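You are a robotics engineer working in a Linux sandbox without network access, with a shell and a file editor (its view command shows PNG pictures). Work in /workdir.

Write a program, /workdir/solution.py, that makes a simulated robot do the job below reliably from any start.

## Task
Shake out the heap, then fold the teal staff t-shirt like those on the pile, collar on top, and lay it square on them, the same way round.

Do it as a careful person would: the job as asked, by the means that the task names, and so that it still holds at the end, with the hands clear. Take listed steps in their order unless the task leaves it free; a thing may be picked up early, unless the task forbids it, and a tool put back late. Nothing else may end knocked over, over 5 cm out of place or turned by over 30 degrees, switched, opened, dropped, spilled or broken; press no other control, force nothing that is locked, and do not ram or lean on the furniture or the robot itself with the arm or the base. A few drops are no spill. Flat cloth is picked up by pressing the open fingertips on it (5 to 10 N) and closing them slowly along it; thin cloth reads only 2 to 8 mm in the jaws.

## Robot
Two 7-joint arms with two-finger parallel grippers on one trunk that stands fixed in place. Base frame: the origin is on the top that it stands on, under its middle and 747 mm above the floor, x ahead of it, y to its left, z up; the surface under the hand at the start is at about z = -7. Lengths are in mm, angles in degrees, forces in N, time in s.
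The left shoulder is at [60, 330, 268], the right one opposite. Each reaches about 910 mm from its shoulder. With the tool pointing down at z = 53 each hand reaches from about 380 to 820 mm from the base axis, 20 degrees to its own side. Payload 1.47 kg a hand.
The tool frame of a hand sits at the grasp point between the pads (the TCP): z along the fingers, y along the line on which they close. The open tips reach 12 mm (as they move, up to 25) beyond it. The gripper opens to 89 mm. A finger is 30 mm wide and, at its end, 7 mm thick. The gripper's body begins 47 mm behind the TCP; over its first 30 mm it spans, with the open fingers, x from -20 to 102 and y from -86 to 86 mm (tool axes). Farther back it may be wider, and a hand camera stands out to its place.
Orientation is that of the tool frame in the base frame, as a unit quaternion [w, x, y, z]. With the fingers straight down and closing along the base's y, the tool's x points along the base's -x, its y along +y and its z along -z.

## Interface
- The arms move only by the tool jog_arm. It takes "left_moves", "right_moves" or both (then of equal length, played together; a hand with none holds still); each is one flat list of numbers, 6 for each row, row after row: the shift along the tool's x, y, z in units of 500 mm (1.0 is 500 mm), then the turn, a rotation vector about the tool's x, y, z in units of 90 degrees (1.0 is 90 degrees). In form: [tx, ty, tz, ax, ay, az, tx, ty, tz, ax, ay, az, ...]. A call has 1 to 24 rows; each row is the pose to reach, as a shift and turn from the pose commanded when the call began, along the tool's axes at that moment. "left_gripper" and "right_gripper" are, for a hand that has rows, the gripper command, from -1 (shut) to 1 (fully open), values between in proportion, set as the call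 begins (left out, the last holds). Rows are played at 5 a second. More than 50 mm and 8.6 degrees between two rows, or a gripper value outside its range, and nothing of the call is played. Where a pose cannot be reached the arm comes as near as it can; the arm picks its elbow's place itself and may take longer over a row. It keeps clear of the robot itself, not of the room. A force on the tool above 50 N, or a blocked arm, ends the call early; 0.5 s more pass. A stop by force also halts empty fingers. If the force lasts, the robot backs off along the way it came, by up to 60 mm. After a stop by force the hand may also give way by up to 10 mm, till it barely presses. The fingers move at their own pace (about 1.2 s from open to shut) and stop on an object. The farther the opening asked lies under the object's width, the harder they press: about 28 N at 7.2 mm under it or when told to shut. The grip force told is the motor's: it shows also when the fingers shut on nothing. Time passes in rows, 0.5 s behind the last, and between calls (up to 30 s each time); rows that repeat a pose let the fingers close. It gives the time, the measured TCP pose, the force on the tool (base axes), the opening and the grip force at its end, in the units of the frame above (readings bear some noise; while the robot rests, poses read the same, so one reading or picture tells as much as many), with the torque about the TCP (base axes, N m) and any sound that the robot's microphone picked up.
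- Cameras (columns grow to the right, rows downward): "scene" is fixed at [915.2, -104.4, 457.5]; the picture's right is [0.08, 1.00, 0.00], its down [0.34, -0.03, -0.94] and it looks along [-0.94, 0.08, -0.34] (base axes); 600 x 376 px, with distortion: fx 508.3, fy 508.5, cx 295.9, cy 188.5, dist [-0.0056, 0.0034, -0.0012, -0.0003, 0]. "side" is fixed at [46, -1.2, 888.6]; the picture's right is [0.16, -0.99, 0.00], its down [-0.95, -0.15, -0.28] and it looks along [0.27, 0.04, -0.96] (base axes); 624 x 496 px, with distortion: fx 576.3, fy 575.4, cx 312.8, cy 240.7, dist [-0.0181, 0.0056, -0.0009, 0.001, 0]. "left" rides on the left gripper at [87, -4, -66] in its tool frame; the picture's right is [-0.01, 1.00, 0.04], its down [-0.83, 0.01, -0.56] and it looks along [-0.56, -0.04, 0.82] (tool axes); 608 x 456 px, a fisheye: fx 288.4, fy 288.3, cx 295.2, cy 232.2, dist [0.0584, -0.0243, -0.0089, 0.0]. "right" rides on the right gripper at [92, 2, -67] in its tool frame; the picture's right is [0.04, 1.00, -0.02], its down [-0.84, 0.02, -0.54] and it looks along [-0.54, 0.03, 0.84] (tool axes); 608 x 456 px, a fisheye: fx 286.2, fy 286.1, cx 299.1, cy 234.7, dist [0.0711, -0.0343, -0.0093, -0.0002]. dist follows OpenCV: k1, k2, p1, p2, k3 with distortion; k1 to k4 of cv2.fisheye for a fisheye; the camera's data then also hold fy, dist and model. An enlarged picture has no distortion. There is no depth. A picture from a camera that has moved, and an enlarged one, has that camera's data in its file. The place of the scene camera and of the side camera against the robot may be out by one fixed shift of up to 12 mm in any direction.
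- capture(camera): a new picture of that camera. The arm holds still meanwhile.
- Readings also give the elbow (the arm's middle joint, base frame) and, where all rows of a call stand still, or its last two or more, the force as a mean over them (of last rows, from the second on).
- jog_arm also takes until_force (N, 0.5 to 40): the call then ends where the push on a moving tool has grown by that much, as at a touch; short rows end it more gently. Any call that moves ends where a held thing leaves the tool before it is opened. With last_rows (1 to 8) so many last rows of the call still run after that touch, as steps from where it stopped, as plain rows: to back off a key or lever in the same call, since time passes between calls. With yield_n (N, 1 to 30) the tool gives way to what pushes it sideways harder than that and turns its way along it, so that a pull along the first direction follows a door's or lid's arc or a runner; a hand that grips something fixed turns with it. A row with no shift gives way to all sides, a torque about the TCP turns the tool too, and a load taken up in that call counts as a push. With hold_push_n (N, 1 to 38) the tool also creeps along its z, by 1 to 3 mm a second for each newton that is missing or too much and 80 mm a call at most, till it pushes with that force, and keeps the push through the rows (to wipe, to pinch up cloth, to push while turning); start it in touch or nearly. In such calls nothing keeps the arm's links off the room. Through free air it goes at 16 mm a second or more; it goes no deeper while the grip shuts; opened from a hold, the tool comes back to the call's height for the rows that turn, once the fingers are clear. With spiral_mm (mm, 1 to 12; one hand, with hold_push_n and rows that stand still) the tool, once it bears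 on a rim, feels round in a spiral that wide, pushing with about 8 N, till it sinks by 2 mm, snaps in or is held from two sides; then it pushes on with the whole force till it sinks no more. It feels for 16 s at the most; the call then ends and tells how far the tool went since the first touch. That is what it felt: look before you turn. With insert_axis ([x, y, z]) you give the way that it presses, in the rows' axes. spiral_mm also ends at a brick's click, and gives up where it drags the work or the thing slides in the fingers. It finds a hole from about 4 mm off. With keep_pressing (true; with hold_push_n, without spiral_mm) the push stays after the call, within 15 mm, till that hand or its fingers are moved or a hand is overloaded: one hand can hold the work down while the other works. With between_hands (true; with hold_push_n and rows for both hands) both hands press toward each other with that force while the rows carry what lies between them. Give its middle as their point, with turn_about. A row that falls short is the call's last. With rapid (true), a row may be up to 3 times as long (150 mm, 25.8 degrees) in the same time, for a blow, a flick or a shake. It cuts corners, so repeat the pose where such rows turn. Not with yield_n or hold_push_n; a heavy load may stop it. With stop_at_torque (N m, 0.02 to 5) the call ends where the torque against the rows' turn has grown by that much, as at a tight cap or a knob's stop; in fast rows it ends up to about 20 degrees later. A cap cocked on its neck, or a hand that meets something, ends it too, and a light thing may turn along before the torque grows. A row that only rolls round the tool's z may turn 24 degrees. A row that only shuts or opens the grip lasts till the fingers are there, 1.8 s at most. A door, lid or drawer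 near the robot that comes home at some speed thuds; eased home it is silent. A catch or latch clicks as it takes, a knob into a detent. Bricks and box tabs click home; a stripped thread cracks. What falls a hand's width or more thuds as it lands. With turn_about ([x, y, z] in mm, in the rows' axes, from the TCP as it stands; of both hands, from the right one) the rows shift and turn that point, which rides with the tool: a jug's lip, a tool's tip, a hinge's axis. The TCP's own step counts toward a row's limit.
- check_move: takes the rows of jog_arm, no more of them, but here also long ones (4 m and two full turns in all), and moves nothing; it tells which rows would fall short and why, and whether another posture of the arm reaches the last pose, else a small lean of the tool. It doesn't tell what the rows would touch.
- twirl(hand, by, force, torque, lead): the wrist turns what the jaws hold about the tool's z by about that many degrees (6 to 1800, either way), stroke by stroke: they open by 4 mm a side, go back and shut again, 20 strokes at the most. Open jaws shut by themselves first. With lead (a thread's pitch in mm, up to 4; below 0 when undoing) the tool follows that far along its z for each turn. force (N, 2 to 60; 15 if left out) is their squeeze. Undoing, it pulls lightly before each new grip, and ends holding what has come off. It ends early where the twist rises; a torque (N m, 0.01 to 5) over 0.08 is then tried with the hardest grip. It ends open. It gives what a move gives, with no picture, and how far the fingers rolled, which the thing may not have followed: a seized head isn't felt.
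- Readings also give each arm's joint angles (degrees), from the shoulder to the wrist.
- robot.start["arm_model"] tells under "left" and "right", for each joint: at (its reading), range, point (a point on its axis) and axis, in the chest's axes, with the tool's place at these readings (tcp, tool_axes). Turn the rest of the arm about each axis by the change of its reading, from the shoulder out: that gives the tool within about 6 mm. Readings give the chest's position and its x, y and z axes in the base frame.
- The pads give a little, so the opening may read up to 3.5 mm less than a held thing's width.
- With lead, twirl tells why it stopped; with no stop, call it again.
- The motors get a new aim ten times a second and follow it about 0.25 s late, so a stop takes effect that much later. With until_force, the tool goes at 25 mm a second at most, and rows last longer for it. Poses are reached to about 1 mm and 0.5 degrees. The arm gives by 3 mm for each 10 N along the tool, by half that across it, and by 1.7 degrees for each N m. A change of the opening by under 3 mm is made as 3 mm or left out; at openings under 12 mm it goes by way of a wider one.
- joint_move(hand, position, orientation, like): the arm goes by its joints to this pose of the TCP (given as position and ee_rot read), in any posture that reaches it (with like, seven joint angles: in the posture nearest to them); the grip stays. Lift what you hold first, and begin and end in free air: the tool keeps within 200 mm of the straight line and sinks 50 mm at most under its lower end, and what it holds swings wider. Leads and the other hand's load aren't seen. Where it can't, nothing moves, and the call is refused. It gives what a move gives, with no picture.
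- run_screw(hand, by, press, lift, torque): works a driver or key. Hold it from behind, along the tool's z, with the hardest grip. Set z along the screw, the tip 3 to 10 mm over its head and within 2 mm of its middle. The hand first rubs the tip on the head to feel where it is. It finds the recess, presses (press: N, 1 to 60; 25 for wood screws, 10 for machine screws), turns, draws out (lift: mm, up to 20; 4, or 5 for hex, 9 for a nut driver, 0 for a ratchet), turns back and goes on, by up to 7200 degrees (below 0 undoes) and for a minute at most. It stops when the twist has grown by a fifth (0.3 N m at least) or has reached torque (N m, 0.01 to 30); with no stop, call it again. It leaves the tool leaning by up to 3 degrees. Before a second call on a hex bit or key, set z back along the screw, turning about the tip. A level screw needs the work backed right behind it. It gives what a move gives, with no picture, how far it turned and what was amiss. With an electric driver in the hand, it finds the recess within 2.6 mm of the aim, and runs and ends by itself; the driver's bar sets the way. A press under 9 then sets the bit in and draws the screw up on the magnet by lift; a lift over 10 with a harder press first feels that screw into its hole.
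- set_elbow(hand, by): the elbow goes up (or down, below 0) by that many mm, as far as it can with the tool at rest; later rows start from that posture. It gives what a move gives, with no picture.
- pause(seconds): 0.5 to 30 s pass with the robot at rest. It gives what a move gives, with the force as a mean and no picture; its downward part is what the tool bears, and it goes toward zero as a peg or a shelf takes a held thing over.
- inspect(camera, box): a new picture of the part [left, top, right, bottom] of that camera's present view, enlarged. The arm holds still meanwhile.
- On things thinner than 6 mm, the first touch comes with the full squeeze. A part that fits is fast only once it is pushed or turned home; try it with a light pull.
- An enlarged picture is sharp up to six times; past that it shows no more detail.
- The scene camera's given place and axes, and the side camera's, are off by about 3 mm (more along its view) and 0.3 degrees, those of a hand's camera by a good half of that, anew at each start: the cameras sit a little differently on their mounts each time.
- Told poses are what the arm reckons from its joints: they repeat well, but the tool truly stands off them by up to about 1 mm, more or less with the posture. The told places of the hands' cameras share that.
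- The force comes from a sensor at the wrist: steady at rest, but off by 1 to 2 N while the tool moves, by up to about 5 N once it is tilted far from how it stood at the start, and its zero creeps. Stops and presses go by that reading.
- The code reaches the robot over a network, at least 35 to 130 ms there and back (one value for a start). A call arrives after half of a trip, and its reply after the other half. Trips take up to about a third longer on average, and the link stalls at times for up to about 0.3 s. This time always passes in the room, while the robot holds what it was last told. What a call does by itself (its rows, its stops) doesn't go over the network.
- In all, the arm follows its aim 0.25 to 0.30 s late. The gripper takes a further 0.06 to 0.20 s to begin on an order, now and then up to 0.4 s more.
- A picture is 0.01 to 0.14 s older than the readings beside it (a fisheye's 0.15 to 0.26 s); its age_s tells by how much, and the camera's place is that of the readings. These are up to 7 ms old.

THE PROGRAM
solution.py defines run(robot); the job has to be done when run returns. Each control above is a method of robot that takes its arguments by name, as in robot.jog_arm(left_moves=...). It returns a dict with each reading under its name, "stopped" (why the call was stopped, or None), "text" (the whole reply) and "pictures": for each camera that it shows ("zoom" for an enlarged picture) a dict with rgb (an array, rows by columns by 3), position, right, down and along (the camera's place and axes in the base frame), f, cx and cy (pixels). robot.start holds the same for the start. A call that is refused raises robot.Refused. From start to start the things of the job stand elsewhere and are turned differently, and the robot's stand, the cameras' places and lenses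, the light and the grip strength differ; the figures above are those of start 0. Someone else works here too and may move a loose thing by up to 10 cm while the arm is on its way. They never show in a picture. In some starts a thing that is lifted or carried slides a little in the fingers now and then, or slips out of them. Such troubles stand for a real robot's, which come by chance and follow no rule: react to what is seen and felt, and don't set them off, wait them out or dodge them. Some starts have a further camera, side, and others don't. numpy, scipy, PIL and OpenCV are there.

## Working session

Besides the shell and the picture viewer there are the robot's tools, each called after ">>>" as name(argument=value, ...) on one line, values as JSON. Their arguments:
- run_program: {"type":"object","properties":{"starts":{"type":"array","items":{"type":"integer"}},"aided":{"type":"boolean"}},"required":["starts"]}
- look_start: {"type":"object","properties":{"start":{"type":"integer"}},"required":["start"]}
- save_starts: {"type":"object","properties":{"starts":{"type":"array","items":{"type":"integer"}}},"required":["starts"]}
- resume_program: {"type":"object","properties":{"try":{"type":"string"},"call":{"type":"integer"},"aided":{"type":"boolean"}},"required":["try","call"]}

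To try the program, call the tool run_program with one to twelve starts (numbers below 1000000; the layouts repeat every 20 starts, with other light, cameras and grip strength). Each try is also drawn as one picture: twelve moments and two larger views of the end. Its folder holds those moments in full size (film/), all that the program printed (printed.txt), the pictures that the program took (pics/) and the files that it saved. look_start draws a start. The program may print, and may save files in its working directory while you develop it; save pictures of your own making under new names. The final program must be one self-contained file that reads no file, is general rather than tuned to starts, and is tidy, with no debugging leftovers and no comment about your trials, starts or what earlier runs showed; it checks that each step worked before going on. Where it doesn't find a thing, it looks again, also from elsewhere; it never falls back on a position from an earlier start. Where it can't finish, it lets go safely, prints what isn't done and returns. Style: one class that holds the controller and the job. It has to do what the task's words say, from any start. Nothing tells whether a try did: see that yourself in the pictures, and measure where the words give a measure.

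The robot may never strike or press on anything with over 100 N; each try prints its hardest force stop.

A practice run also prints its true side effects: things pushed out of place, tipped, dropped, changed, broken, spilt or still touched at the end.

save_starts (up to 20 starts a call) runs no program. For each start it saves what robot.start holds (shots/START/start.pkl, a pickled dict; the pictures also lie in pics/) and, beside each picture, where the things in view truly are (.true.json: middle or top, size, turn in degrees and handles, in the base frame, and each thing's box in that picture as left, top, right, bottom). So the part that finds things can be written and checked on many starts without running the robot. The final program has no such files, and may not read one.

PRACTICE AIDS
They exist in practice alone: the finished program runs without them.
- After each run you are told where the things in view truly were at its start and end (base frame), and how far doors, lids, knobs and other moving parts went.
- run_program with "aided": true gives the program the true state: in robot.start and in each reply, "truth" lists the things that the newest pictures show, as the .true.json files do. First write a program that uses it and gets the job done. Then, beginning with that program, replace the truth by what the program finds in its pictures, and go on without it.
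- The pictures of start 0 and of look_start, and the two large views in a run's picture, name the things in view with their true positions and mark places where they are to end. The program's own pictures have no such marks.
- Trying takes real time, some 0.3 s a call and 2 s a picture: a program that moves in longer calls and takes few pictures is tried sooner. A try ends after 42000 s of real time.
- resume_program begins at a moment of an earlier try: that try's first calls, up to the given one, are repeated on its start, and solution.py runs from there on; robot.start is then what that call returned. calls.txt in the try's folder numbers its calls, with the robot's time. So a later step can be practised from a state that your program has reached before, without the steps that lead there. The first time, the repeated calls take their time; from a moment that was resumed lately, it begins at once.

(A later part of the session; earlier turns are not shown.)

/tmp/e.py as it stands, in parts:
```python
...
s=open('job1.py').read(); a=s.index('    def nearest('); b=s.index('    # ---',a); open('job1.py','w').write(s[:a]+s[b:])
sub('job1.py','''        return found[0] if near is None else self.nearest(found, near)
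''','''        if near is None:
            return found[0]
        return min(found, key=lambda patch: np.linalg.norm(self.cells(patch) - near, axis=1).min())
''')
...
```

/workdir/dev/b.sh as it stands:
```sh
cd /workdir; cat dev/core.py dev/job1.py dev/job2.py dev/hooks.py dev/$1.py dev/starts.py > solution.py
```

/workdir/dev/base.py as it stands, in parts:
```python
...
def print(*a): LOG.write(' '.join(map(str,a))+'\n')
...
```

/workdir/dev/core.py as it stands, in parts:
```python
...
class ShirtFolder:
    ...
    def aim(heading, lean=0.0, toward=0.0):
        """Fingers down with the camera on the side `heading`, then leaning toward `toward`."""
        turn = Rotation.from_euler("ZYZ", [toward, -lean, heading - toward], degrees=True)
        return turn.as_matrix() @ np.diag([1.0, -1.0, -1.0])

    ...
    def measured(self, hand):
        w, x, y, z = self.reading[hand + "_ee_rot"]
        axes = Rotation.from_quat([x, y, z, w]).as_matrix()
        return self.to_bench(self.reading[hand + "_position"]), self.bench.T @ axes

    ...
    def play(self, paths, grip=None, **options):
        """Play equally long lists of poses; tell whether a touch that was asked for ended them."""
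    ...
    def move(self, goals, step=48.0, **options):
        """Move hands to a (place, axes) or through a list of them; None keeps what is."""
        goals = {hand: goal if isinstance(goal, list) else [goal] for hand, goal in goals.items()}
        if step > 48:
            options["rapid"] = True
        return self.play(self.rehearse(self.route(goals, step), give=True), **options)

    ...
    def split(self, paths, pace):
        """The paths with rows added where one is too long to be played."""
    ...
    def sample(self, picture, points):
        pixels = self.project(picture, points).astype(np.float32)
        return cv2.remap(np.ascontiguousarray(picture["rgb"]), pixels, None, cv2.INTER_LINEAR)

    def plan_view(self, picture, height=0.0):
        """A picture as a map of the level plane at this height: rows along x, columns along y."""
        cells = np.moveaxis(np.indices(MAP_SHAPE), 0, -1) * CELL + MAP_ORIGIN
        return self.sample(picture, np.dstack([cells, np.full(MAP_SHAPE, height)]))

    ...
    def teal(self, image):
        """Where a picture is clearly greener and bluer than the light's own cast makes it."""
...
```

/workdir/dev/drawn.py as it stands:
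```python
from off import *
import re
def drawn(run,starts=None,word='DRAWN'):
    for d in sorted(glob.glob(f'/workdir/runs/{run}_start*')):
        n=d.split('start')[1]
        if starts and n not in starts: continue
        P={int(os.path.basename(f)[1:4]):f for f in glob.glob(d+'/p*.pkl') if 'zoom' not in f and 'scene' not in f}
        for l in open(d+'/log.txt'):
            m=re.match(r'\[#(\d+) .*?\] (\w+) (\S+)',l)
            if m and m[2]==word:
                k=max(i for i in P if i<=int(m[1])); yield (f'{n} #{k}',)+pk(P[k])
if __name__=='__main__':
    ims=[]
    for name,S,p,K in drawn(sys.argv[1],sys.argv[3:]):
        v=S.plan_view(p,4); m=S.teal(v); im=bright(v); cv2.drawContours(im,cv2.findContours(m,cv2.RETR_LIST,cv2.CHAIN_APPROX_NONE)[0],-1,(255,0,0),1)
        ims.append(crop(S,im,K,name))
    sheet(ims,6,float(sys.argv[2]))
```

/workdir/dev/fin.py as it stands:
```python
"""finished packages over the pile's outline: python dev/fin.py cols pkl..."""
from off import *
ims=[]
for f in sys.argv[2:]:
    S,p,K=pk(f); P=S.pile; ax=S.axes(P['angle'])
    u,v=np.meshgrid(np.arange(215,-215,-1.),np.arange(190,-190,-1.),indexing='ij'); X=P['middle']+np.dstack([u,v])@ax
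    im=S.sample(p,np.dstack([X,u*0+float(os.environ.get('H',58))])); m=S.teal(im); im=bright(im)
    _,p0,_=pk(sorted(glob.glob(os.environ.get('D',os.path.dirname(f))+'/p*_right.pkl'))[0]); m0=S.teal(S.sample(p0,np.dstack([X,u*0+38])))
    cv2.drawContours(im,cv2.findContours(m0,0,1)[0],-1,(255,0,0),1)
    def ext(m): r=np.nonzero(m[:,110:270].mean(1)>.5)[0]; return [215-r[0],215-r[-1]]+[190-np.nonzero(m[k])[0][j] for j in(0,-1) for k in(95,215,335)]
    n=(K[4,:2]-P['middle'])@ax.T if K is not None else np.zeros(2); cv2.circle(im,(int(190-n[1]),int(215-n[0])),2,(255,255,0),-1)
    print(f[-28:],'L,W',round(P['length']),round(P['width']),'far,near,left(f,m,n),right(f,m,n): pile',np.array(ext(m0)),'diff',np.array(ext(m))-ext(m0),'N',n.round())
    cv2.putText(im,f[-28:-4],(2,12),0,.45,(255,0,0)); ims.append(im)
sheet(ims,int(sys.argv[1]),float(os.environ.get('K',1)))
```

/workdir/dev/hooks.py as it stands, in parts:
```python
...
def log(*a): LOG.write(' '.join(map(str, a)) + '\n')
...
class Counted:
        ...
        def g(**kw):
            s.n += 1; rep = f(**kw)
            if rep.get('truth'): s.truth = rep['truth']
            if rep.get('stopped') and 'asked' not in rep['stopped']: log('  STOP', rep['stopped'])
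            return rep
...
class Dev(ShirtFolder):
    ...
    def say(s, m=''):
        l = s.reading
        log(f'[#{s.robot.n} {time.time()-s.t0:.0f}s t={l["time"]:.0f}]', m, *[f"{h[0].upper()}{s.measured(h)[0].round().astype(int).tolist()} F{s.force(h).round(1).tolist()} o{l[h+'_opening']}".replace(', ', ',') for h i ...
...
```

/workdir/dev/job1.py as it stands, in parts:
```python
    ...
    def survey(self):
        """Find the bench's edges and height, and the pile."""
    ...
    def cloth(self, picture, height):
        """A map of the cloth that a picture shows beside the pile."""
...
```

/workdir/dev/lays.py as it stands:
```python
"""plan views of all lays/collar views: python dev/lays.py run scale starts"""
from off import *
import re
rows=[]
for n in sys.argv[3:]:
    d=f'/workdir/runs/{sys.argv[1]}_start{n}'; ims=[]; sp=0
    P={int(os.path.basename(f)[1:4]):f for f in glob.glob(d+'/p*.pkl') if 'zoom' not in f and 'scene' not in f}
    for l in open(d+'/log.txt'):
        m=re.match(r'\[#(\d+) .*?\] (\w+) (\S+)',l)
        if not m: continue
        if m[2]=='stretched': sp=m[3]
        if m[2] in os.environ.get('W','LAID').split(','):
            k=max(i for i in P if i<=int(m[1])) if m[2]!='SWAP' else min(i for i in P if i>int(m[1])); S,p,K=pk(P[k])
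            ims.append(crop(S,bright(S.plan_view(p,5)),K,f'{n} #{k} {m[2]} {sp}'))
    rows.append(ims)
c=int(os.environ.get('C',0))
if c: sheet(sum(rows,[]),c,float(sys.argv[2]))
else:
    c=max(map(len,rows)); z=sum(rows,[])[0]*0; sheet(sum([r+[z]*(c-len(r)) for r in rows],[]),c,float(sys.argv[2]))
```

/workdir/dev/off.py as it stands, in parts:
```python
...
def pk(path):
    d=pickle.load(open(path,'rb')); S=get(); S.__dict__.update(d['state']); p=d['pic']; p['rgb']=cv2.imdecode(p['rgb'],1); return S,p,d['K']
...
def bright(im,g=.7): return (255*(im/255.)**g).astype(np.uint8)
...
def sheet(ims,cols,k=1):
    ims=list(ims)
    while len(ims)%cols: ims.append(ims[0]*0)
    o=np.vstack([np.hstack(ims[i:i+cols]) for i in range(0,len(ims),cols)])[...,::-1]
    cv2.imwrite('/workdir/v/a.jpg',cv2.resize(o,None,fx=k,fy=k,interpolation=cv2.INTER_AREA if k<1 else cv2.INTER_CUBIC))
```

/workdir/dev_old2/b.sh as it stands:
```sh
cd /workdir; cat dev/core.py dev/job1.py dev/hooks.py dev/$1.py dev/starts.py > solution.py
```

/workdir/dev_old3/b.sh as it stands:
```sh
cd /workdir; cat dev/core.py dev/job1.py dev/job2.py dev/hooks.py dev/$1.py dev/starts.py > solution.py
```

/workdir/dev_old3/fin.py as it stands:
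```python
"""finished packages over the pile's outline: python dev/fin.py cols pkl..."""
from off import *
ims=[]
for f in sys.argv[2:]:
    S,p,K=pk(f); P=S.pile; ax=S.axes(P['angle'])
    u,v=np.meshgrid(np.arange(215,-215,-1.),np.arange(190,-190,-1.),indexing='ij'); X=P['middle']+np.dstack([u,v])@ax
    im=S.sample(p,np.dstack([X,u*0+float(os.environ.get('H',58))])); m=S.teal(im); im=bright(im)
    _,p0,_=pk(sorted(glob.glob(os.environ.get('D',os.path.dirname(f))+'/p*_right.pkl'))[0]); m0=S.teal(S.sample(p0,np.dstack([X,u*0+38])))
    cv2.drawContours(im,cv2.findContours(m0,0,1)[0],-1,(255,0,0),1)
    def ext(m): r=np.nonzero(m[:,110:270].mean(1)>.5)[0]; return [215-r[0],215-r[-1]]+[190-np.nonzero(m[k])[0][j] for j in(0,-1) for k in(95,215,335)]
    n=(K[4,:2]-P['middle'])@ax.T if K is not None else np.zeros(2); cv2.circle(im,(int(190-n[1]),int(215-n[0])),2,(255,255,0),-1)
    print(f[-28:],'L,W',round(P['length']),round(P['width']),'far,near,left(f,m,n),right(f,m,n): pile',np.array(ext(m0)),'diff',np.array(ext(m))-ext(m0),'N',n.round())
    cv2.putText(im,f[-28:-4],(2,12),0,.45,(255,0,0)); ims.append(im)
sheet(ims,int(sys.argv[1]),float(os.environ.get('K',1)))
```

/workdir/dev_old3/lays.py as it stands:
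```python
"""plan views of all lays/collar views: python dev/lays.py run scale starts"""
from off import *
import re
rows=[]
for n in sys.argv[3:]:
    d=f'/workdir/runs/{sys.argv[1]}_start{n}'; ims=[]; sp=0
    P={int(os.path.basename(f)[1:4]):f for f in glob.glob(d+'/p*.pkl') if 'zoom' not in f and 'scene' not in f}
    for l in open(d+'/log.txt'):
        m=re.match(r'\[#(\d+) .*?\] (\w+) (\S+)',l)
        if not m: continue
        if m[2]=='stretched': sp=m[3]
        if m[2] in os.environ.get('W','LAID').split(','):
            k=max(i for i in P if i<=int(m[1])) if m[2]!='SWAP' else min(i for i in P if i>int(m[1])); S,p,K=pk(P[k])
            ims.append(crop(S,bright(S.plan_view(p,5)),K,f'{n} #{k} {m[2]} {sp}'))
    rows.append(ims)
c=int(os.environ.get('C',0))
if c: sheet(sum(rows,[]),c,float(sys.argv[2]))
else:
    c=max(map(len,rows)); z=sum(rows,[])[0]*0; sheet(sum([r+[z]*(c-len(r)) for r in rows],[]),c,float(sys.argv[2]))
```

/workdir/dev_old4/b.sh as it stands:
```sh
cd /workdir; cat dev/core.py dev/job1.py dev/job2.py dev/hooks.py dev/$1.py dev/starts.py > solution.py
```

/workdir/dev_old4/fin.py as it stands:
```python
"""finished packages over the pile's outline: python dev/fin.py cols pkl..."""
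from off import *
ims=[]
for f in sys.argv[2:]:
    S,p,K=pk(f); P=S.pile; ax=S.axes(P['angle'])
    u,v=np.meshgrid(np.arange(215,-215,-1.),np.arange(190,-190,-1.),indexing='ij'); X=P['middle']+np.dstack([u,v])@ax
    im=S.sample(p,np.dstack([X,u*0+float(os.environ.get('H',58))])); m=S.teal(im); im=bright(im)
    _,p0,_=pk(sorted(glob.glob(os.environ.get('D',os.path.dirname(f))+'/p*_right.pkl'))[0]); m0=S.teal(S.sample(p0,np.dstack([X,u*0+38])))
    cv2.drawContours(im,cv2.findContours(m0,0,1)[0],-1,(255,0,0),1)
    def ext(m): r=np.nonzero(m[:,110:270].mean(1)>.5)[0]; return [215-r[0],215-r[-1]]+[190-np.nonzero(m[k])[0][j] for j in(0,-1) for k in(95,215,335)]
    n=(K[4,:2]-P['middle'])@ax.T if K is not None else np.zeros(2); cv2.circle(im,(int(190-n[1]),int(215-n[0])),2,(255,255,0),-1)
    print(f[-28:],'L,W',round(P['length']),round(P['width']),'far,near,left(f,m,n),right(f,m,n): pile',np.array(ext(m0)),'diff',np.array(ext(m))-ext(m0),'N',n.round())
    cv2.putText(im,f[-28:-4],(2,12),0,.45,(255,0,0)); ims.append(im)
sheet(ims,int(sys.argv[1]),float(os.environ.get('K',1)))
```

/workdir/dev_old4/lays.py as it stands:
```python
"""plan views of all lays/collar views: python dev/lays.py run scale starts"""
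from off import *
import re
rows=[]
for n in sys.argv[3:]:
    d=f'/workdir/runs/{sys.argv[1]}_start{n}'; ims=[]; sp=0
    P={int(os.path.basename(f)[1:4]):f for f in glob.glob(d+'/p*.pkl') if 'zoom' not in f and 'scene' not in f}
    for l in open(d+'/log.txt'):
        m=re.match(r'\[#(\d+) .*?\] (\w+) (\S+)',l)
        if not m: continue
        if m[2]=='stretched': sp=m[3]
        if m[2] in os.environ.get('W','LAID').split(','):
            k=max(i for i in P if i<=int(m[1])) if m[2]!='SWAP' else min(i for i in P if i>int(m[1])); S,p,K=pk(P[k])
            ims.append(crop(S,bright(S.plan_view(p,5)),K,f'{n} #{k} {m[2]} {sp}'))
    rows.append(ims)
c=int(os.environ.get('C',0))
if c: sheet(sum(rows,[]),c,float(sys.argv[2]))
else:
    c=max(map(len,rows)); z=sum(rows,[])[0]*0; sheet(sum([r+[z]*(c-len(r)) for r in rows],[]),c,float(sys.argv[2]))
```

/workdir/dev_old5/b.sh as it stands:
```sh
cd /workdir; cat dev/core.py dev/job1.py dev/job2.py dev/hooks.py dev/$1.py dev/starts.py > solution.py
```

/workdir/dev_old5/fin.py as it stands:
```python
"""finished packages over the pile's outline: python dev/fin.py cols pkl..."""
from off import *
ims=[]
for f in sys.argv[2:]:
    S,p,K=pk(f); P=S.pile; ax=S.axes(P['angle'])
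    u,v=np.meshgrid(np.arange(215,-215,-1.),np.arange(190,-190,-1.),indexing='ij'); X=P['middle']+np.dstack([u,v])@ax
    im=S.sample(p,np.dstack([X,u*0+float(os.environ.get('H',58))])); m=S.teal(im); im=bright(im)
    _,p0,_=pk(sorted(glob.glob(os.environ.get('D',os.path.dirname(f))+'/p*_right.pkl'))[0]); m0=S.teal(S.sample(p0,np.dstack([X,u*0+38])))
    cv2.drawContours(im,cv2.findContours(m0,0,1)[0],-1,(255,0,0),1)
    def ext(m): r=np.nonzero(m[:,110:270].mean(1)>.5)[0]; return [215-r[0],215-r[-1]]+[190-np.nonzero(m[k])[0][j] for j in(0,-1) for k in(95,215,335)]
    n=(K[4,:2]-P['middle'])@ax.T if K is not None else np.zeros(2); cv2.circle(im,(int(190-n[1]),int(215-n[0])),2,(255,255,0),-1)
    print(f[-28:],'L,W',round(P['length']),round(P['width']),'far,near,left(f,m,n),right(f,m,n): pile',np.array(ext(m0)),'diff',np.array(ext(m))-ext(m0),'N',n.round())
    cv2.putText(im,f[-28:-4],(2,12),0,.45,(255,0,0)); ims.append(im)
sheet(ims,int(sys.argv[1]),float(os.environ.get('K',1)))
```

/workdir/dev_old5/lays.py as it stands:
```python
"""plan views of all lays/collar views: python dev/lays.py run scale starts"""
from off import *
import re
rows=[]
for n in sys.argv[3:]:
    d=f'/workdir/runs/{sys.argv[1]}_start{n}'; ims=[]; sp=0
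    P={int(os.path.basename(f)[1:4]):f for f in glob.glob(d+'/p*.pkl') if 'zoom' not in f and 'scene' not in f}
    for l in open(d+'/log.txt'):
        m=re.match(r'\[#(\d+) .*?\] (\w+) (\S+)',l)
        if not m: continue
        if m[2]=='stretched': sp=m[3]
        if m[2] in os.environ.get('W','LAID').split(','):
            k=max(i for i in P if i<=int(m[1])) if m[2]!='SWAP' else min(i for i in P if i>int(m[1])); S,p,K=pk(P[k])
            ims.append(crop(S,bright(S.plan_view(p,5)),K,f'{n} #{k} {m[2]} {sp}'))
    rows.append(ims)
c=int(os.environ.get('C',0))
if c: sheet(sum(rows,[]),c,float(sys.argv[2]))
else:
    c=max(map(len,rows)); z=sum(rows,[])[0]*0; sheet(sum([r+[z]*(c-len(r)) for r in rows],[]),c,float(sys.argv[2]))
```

```bash
cd /workdir && ls; for r in 007_start7 011_start3 012_start21 015_start64; do echo == $r; grep -n -B6 -A3 "hold_push_n" runs/$r/solution.py | cut -c1-170 | head -30; done; sed -n 86,91p runs/018_start103/calls.txt; grep -A8 "#86 " runs/018_start103/log.txt | cut -c1-200;  grep -B1 -A3 "#88 " runs/018_start108/log.txt | cut -c1-200
```

```text
dev
dev_old2
dev_old3
dev_old4
dev_old5
pics
runs
shots
solution.py
start0
v
== 007_start7
460-
461-    def pinch(self, spots, width=56.0, above=130.0, hover=30.0, push=6.0):
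462-        """Press the open fingertips on the cloth at (place, heading) and shut them."""
463-        self.move({hand: [self.easy(hand, np.r_[place, TIP + above], heading), (np.r_[place, TIP + hover], self.aim(heading))]
464-                   for hand, (place, heading) in spots.items()}, step=80, grip=dict.fromkeys(spots, width))
465-        self.say('over')
466:        self.play({hand: [self.pose[hand]] * 10 for hand in spots}, hold_push_n=push)
467-        self.say('pressed')
468:        self.play({hand: [self.pose[hand]] * 2 for hand in spots}, dict.fromkeys(spots, 0), hold_push_n=push)
469-        self.say('pinched')
470-        return all(self.holds(hand) for hand in spots)
471-
== 011_start3
463-        self.move({hand: [self.easy(hand, np.r_[place, TIP + above], heading),
464-                          (np.r_[place, TIP + 45], self.aim(heading)),
465-                          (np.r_[place, TIP + (22 if thick else 4)], self.aim(heading))]
466-                   for hand, (place, heading) in spots.items()}, step=80, grip=dict.fromkeys(spots, width))
467-        self.say('over')
468-        if thick:
469:            self.play({hand: [self.pose[hand]] * 6 for hand in spots}, hold_push_n=6)
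470-            self.say('pressed')
471:        self.play({hand: [self.pose[hand]] * 2 for hand in spots}, dict.fromkeys(spots, 0), hold_push_n=6)
472-        self.say('pinched')
473-        return all(self.holds(hand) for hand in spots)
474-
--
717-        s.carry(s.two(c - u * 250, 300, span, ang), s.two(c - u * 110, 210, span, ang), s.two(c - u * 5, 75, span, ang, 25), s.two(c, 35, span, ang, 25), step=40)
718-        s.let_go(s.looks()); s.capture('scene'); mask, K = s.see('HALVED')
719-        W = s.pile['width']; e = c - u * 140 - v * (W / 2 + 6)
720-        A, B = (e + u * 160, e - u * 160) if s.mock else (s.edge(mask, e, u), s.edge(mask, e, -u))
721-        A = A - u * 34; B = B + u * 24; span = np.linalg.norm(A - B); log('line', A, B, span)
722-        s.move({h: [(np.r_[p, z], t) for z in (170, 80, 46)] for h, p, t in (('left', A, s.aim(ang - 172, 8, ang + 180)), ('right', B, s.aim(ang + 8, 8, ang)))}, step
723:        s.play({h: [s.pose[h]] * 6 for h in HANDS}, hold_push_n=6); s.say('pressed')
724:        s.play({h: [s.pose[h]] * 2 for h in HANDS}, dict.fromkeys(HANDS, 0), hold_push_n=7); s.say('pinched')
725-        def rot(c, z, an):
726-            o = {}
727-            for h in HANDS:
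--
758-        def st(off, z, lean): return {h: (np.r_[p[0], y + OUTWARD[h] * off, z], s.aim(0, lean, -90 * OUTWARD[h])) for h, p in zip(HANDS, P)}
759-        s.carry(st(185, 90, 10), st(130, 115, 22), st(70, 90, 30), st(52, 55, 30), step=30)
760-        s.grip(dict.fromkeys(HANDS, 35)); s.carry(st(90, 150, 30))
761-        s.let_go(s.looks()); s.capture('scene'); mask, K = s.see('PREFOLDED')
762-        if not s.mock: N = K[4, :2]
== 012_start21
533-                       (np.r_[place, TIP + 45], self.aim(heading)), (np.r_[place, TIP + 4], self.aim(heading))]
534-                for hand, (place, heading) in spots.items()}
535-
536-    def pinch(self, spots, width=56.0, above=130.0, force=6):
537-        """Press the open fingertips on the cloth and shut them; tell whether all hold cloth."""
538-        self.move(self.approach(spots, above), step=80, grip=dict.fromkeys(spots, width))
539:        self.play({hand: [self.pose[hand]] * 2 for hand in spots}, dict.fromkeys(spots, 0), hold_push_n=force)
540-        self.say('pinched')
541-        return all(self.holds(hand) for hand in spots)
542-
== 015_start64
644-        """Pinch the cloth on the bench at (place, heading); tell whether all these hands hold it."""
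645-        self.move(self.approach(spots, above), step=80, grip=dict.fromkeys(spots, width))
646-        return self.shut(spots)
647-
648-    def shut(self, hands):
649-        """Press the open fingertips on the cloth and shut them; tell whether all hold cloth."""
650:        self.play({hand: [self.pose[hand]] * 2 for hand in hands}, dict.fromkeys(hands, 0), hold_push_n=6)
651-        self.facing.update({hand: OUTWARD[hand] for hand in hands})
652-        return all(map(self.holds, hands))
653-
86 163.5 s capture
87 165.9 s jog_arm
88 167.7 s jog_arm
89 170.9 s jog_arm
90 173.9 s jog_arm
91 176.1 s jog_arm
[#86 4209s t=163] LAID True L[245,381,110] F[0.2,-0.3,-0.1] o3.7 R[441,51,447] F[0.3,-0.3,0.0] o88.7
[#90 4332s t=174] pinched L[458,310,26] F[-1.5,-0.1,6.0] o4.4 R[497,-95,26] F[-0.5,-1.1,5.7] o0.0
   ff 28.2 20.4
    [('attempt', 1243), ('attempt', 1142), ('spread', 962), ('regrip', 978), ('take_hem', 903)]
[#90 4332s t=174] TROUBLE a corner of the hem wasn't caught L[458,310,26] F[-1.5,-0.1,6.0] o4.4 R[497,-95,26] F[-0.5,-1.1,5.7] o0.0
[#99 4707s t=190] hang 757 L[424,57,915] F[1.5,-0.3,-2.3] o3.1 R[470,-270,260] F[1.0,-1.4,-0.6] o88.7
[#103 4889s t=200] pinched L[436,324,533] F[0.0,-0.1,-1.2] o3.1 R[355,31,26] F[0.3,-0.9,7.5] o4.8
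   ff 28.3 28.1
[#106 5185s t=212] stretched 682 L[512,384,710] F[-0.1,-1.3,-0.6] o3.1 R[512,-296,710] F[0.7,0.3,0.3] o4.1
   HHSSN [[434,486,1],[510,25,13],[250,-91,80],[246,520,10],[227,206,5]] 0.46 96
[#88 4150s t=178] LAID True L[449,284,491] F[0.1,-0.0,-0.2] o88.9 R[244,-72,111] F[-0.5,-0.3,-0.4] o3.5
[#92 4266s t=189] pinched L[402,454,25] F[-2.5,-0.7,8.9] o0.0 R[474,46,25] F[-0.9,-0.7,4.8] o0.0
   ff 22.7 16.2
    [('attempt', 1243), ('attempt', 1142), ('spread', 962), ('regrip', 978), ('take_hem', 903)]
```

```bash
cd /workdir/dev && K=1 python fin.py 5 ../runs/018_start100/p102_zoom.pkl ../runs/018_start101/p169_zoom.pkl ../runs/018_start103/p190_zoom.pkl ../runs/018_start109/p110_zoom.pkl ../runs/018_start110/p131_zoom.pkl
```

```text
s/018_start100/p102_zoom.pkl L,W 336 265 far,near,left(f,m,n),right(f,m,n): pile [ 168 -164  133  135  138 -134 -134 -137] diff [  7   1   1   7   3   4 -11   6] N [-167.  -15.]
s/018_start101/p169_zoom.pkl L,W 336 267 far,near,left(f,m,n),right(f,m,n): pile [ 170 -164  135  135  139 -135 -132 -138] diff [ 12   6   5   4   1   1 -14  -7] N [-163.   -3.]
s/018_start103/p190_zoom.pkl L,W 337 266 far,near,left(f,m,n),right(f,m,n): pile [ 170 -166  134  134  137 -136 -133 -139] diff [45 10 -1 -6  0  3  2  5] N [-145.  -13.]
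s/018_start109/p110_zoom.pkl L,W 334 265 far,near,left(f,m,n),right(f,m,n): pile [ 167 -162  133  135  137 -133 -132 -140] diff [-1  6 15 -7 -2 -1 -5  7] N [-152.    3.]
s/018_start110/p131_zoom.pkl L,W 336 265 far,near,left(f,m,n),right(f,m,n): pile [ 171 -163  134  133  190 -138 -134 -139] diff [ -3   9  -1   7 -45   5  -9   6] N [-151.    2.]
```

View /workdir/v/a.jpg

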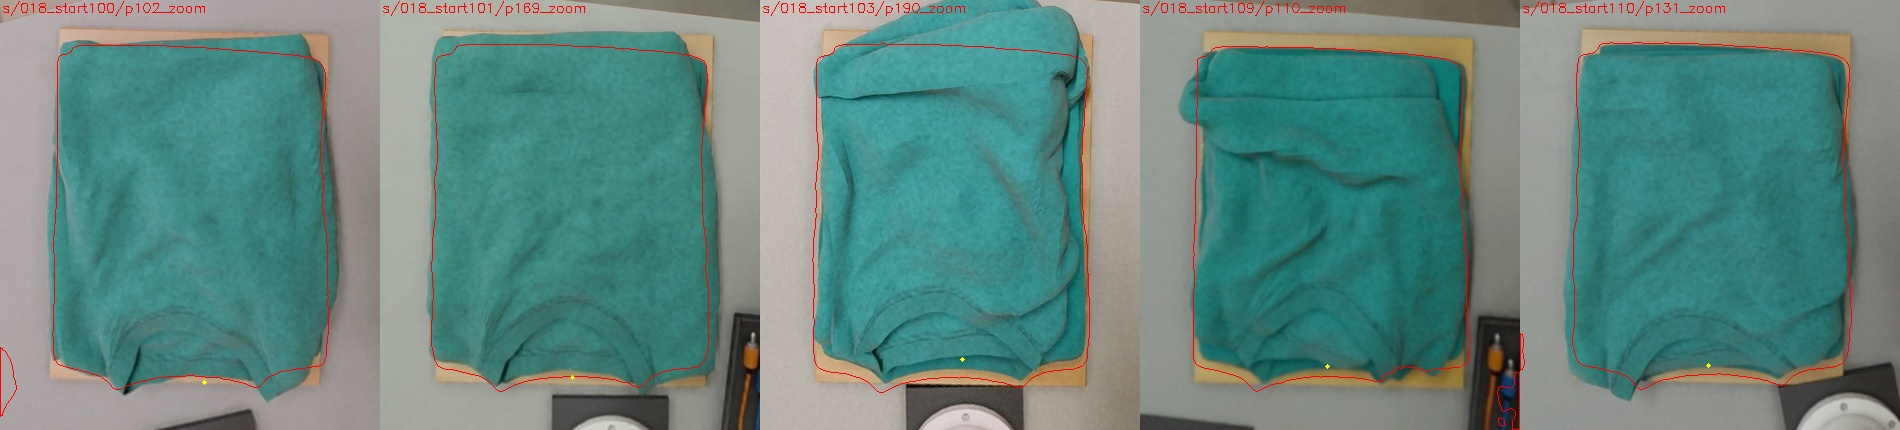

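```bash
cd /workdir/dev && W=COLLAR,HALVED,TURNED C=6 python lays.py 018 0.72 100 101 103 109 110 107 113 116 && cat > e11.py <<'E'
class Job(Dev):
    def job(s):
        s.survey()
        spot = np.array([s.front - 60, 380.])
        def go(z, w): s.move({'left': [(np.r_[spot, 80], s.aim(0)), (np.r_[spot, z], s.aim(0))]}, grip={'left': w}); s.say(f'at {z} {w} {s.reading["time"]}')
        def press(n, f, g=None): s.play({'left': [s.pose['left']] * n}, g, hold_push_n=f); s.say(f'press {n} {f} {g} {s.reading["time"]} z{s.measured("left")[0][2]:.1f}'); log(s.reading['text'].split('\n')[-1][:300])
        go(40, 56); press(2, 6, {'left': 0})
        go(28, 56); press(2, 6, {'left': 0})
        for n in (1, 2, 4, 8):
            go(28, 56); press(n, 7); press(2, 7, {'left': 0})
        go(28, 56); press(4, 7); press(1, 7, {'left': 0})
E
cd ..; sh dev/b.sh e11
```

```text
(no output)
```

View /workdir/v/a.jpg

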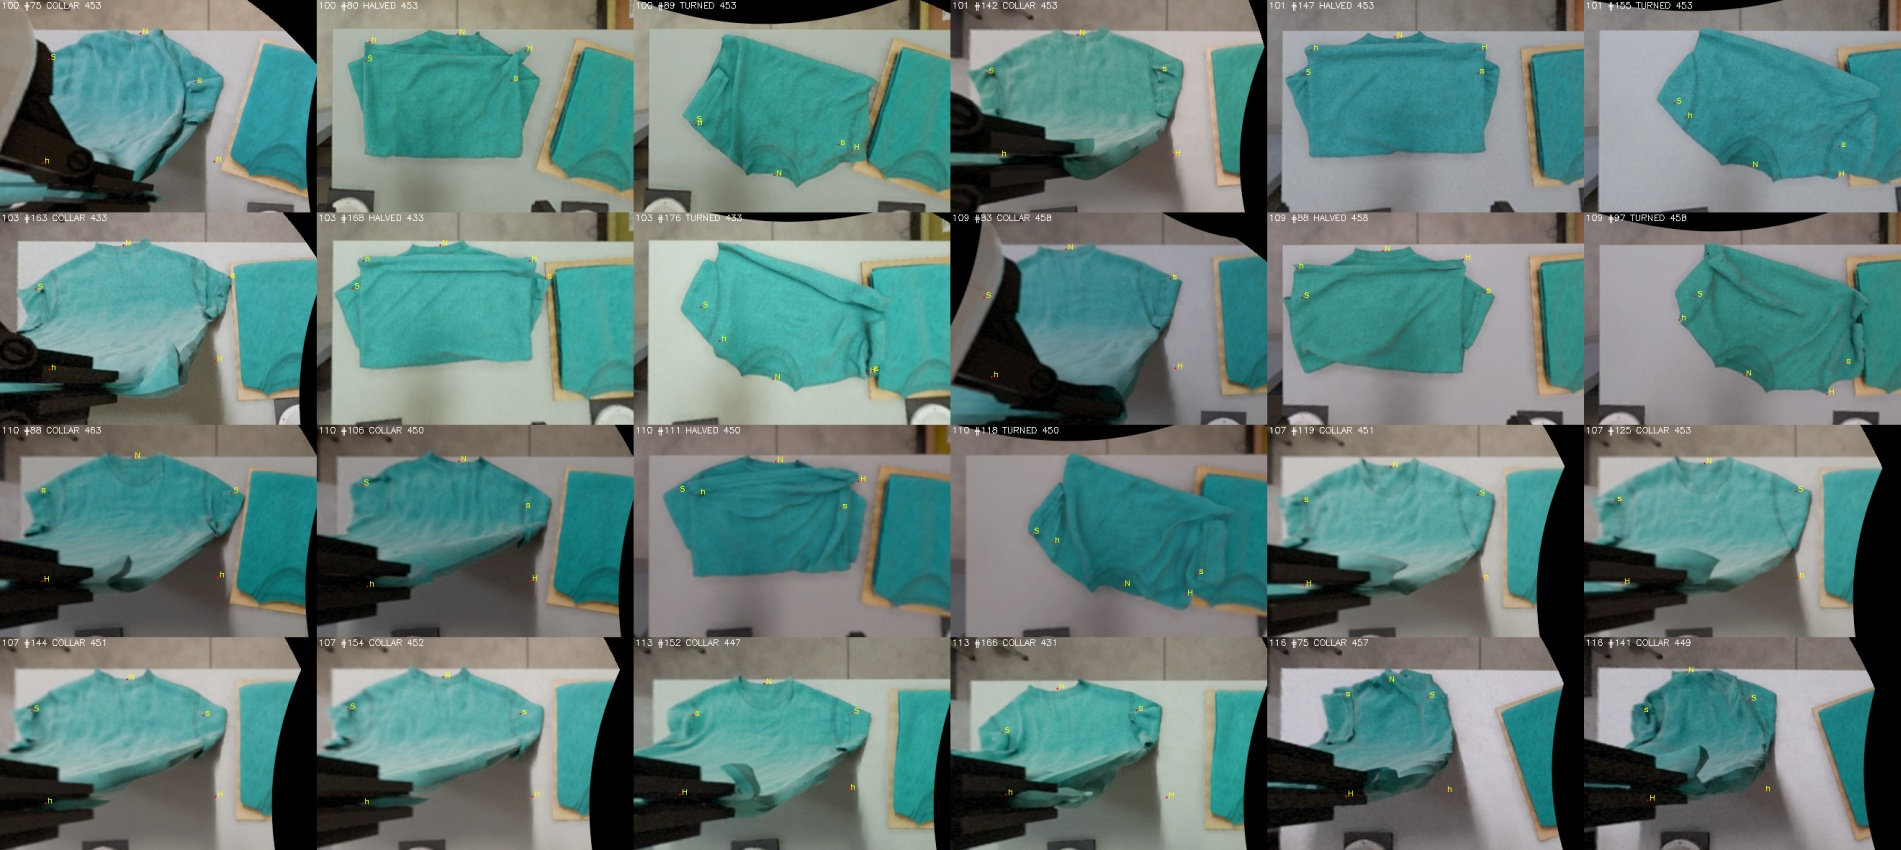

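>>> run_program(starts=[101], aided=true)

```text
start 101: the program ran to its end; ended at 39 s after 21 calls; force stops 0; side effects: none; picture: runs/019_start101/film.png
truly, at the start (base frame, mm): teal staff t-shirt middle [302.0, 123.0, 33.0], its own corners (two of the hem, then the upper outer ends) [[229.0, 224.0, -2.0], [227.0, 165.0, 18.0], [182.0, 204.0, 6.0], [370.0, 174.0, -6.0]], the middle of its top edge [260.0, 6.0, -2.0], 14% lying open; folded teal t-shirt middle [345.0, -284.0, 29.0]; folded teal t-shirt middle [352.0, -290.0, 10.0]; shirt board middle [350.0, -288.0, -3.0], turned 89.0 degrees
truly, at the end (base frame, mm): teal staff t-shirt middle [302.0, 123.0, 33.0], its own corners (two of the hem, then the upper outer ends) [[229.0, 224.0, -2.0], [227.0, 165.0, 18.0], [182.0, 204.0, 6.0], [370.0, 174.0, -6.0]], the middle of its top edge [260.0, 6.0, -2.0], 14% lying open
```

```bash
cd /workdir; grep -v "chest axes" runs/019_start101/log.txt | sed 's/ R\[.*//' | cut -c1-300
```

```text
[#8 16s t=17] PILEMOVED [-1. -1.] -0.1 L[450,256,490] F[-0.6,-0.2,-0.3] o88.7
604.0 584.0 -72 [ 0.  0. -5.] {'middle': [387.0, -244.0], 'angle': 6.1, 'length': 336.6, 'width': 266.8, 'fill': 0.9, 'height': 45.0}
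[#9 18s t=20] at 40 56 20.1 L[545,381,40] F[-0.3,-0.1,0.4] o56.0
[#10 20s t=22] press 2 6 {'left': 0} 22.1 z34.6 L[544,380,35] F[-0.8,0.1,0.0] o0.0
[#11 21s t=23] at 28 56 23.3 L[544,380,29] F[-0.6,0.2,0.4] o55.7
[#12 23s t=25] press 2 6 {'left': 0} 25.1 z25.0 L[544,380,25] F[-0.1,0.4,-0.1] o0.0
[#13 24s t=27] at 28 56 26.7 L[544,380,27] F[-0.1,0.1,0.1] o56.0
[#14 25s t=28] press 1 7 None 27.5 z25.4 L[544,380,25] F[0.0,-0.1,0.4] o56.0
[#15 26s t=30] press 2 7 {'left': 0} 29.7 z23.1 L[544,380,23] F[-3.9,-0.4,6.4] o0.0
[#16 27s t=31] at 28 56 31.1 L[544,380,23] F[0.3,0.3,0.3] o56.0
[#17 28s t=32] press 2 7 None 32.0 z20.4 L[544,380,20] F[-4.8,-0.0,8.7] o56.8
[#18 30s t=34] press 2 7 {'left': 0} 34.2 z23.2 L[545,381,23] F[0.2,-0.2,6.5] o0.0
[#19 31s t=36] at 28 56 35.6 L[543,379,25] F[-0.0,0.1,-0.2] o56.0
[#20 32s t=37] press 4 7 None 37.0 z20.6 L[543,380,21] F[-4.9,-0.0,8.1] o56.8
  STOP stopped in row 1 (left hand): the held thing left the tool; the commanded pose is now the measured one
[('run', 1249), ('job', 1260), ('press', 1256), ('play', 232)]
[#21 34s t=39] Trouble('stopped in row 1 (left hand): the held thing left the tool; the commanded pose is now the measured one') L[544,377,23] F[0.4,-0.1,-0.1] o0.0
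```

```bash
cd /workdir && sh dev/b.sh full && cd dev && cat > /tmp/r.py <<'E'
import sys; sys.path.insert(0,'/workdir/dev')
from drawn import *
ims=[]
for w in('HALVED','TURNED'):
  for name,S,p,K in drawn('018',['109','103','110'],w):
    u,v=np.meshgrid(np.arange(680,170,-1.),K[4,1]+np.arange(340,-300,-1.),indexing='ij')
    im=S.sample(p,np.dstack([u,v,u*0+8])).astype(float); g=im[...,1]; m=S.teal(im)>0; im=np.clip(128+(g/np.median(g[m])-1)*420,0,255).astype(np.uint8); ims.append(np.dstack([im]*3)); print(name,K.round().tolist())
sheet(ims,3,.9)
E
python /tmp/r.py
```

```text
103 #168 [[553.0, -76.0, 0.0], [554.0, 386.0, 0.0], [478.0, 417.0, 12.0], [505.0, -120.0, 20.0], [597.0, 172.0, 1.0]]
109 #88 [[558.0, -116.0, 5.0], [535.0, 346.0, -0.0], [452.0, 332.0, 19.0], [465.0, -174.0, 14.0], [582.0, 108.0, 1.0]]
110 #111 [[532.0, -18.0, 1.0], [496.0, 426.0, 27.0], [505.0, 485.0, 0.0], [459.0, 32.0, 0.0], [587.0, 212.0, 2.0]]
103 #176 [[245.0, -137.0, 0.0], [332.0, 277.0, 0.0], [425.0, 327.0, 0.0], [251.0, -147.0, 23.0], [227.0, 129.0, 0.0]]
109 #97 [[183.0, -246.0, 4.0], [391.0, 164.0, 2.0], [457.0, 120.0, 13.0], [271.0, -295.0, -0.0], [236.0, -16.0, 1.0]]
110 #118 [[216.0, -47.0, 10.0], [362.0, 322.0, 0.0], [389.0, 380.0, 17.0], [275.0, -79.0, 60.0], [241.0, 127.0, 16.0]]
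```

View /workdir/v/a.jpg

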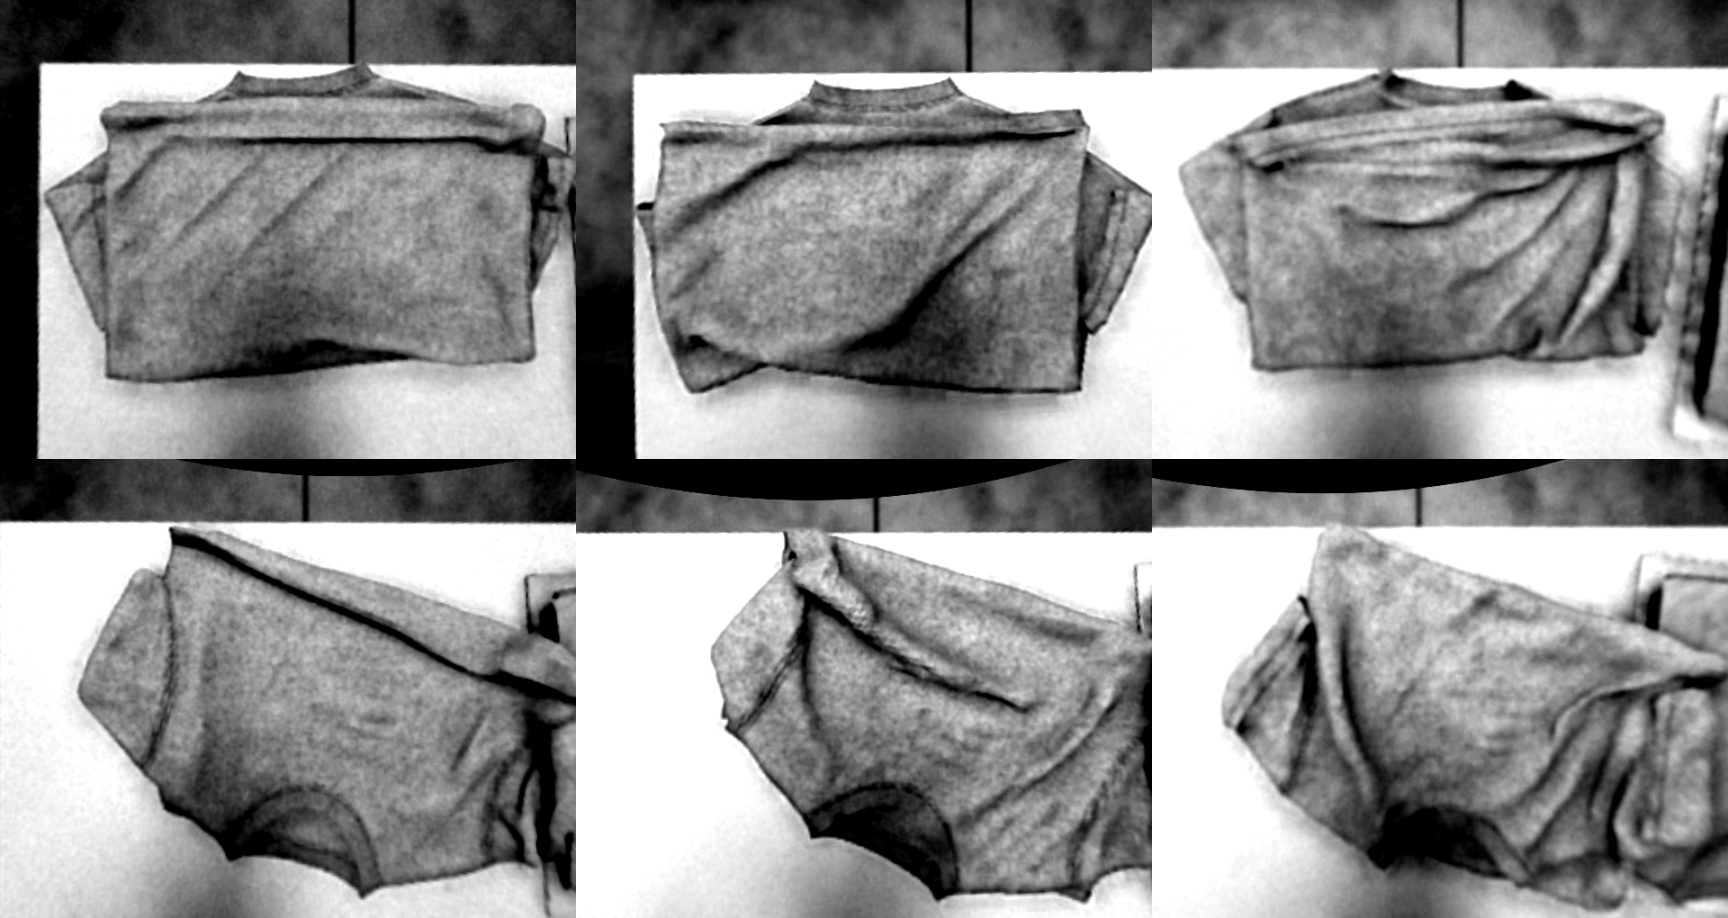

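```bash
cd /workdir/dev && W=LAID C=7 python lays.py 018 0.62 105 116 119 114 108 && cp ../v/a.jpg ../v/b.jpg && cat > /tmp/r.py <<'E'
import sys; sys.path.insert(0,'/workdir/dev')
from drawn import *
ims=[]
for n,k in((105,129),(105,155),(116,94),(116,123),(107,55),(114,72)):
    fs=sorted(f for f in glob.glob(f'/workdir/runs/018_start{n}/p*.pkl') if int(os.path.basename(f)[1:4])<=k+1)[-2:]
    for f in fs:
        S,p,K=pk(f); m=S.cloth(p,4); im=bright(S.plan_view(p,4)); cv2.drawContours(im,cv2.findContours(m,cv2.RETR_LIST,cv2.CHAIN_APPROX_NONE)[0],-1,(255,0,0),2)
        im=im[::-1,::-1].copy(); cv2.putText(im,f[-22:],(5,25),0,.9,(255,255,0),2); ims.append(im)
sheet(ims,4,.55)
E
python /tmp/r.py
```

```text
(no output)
```

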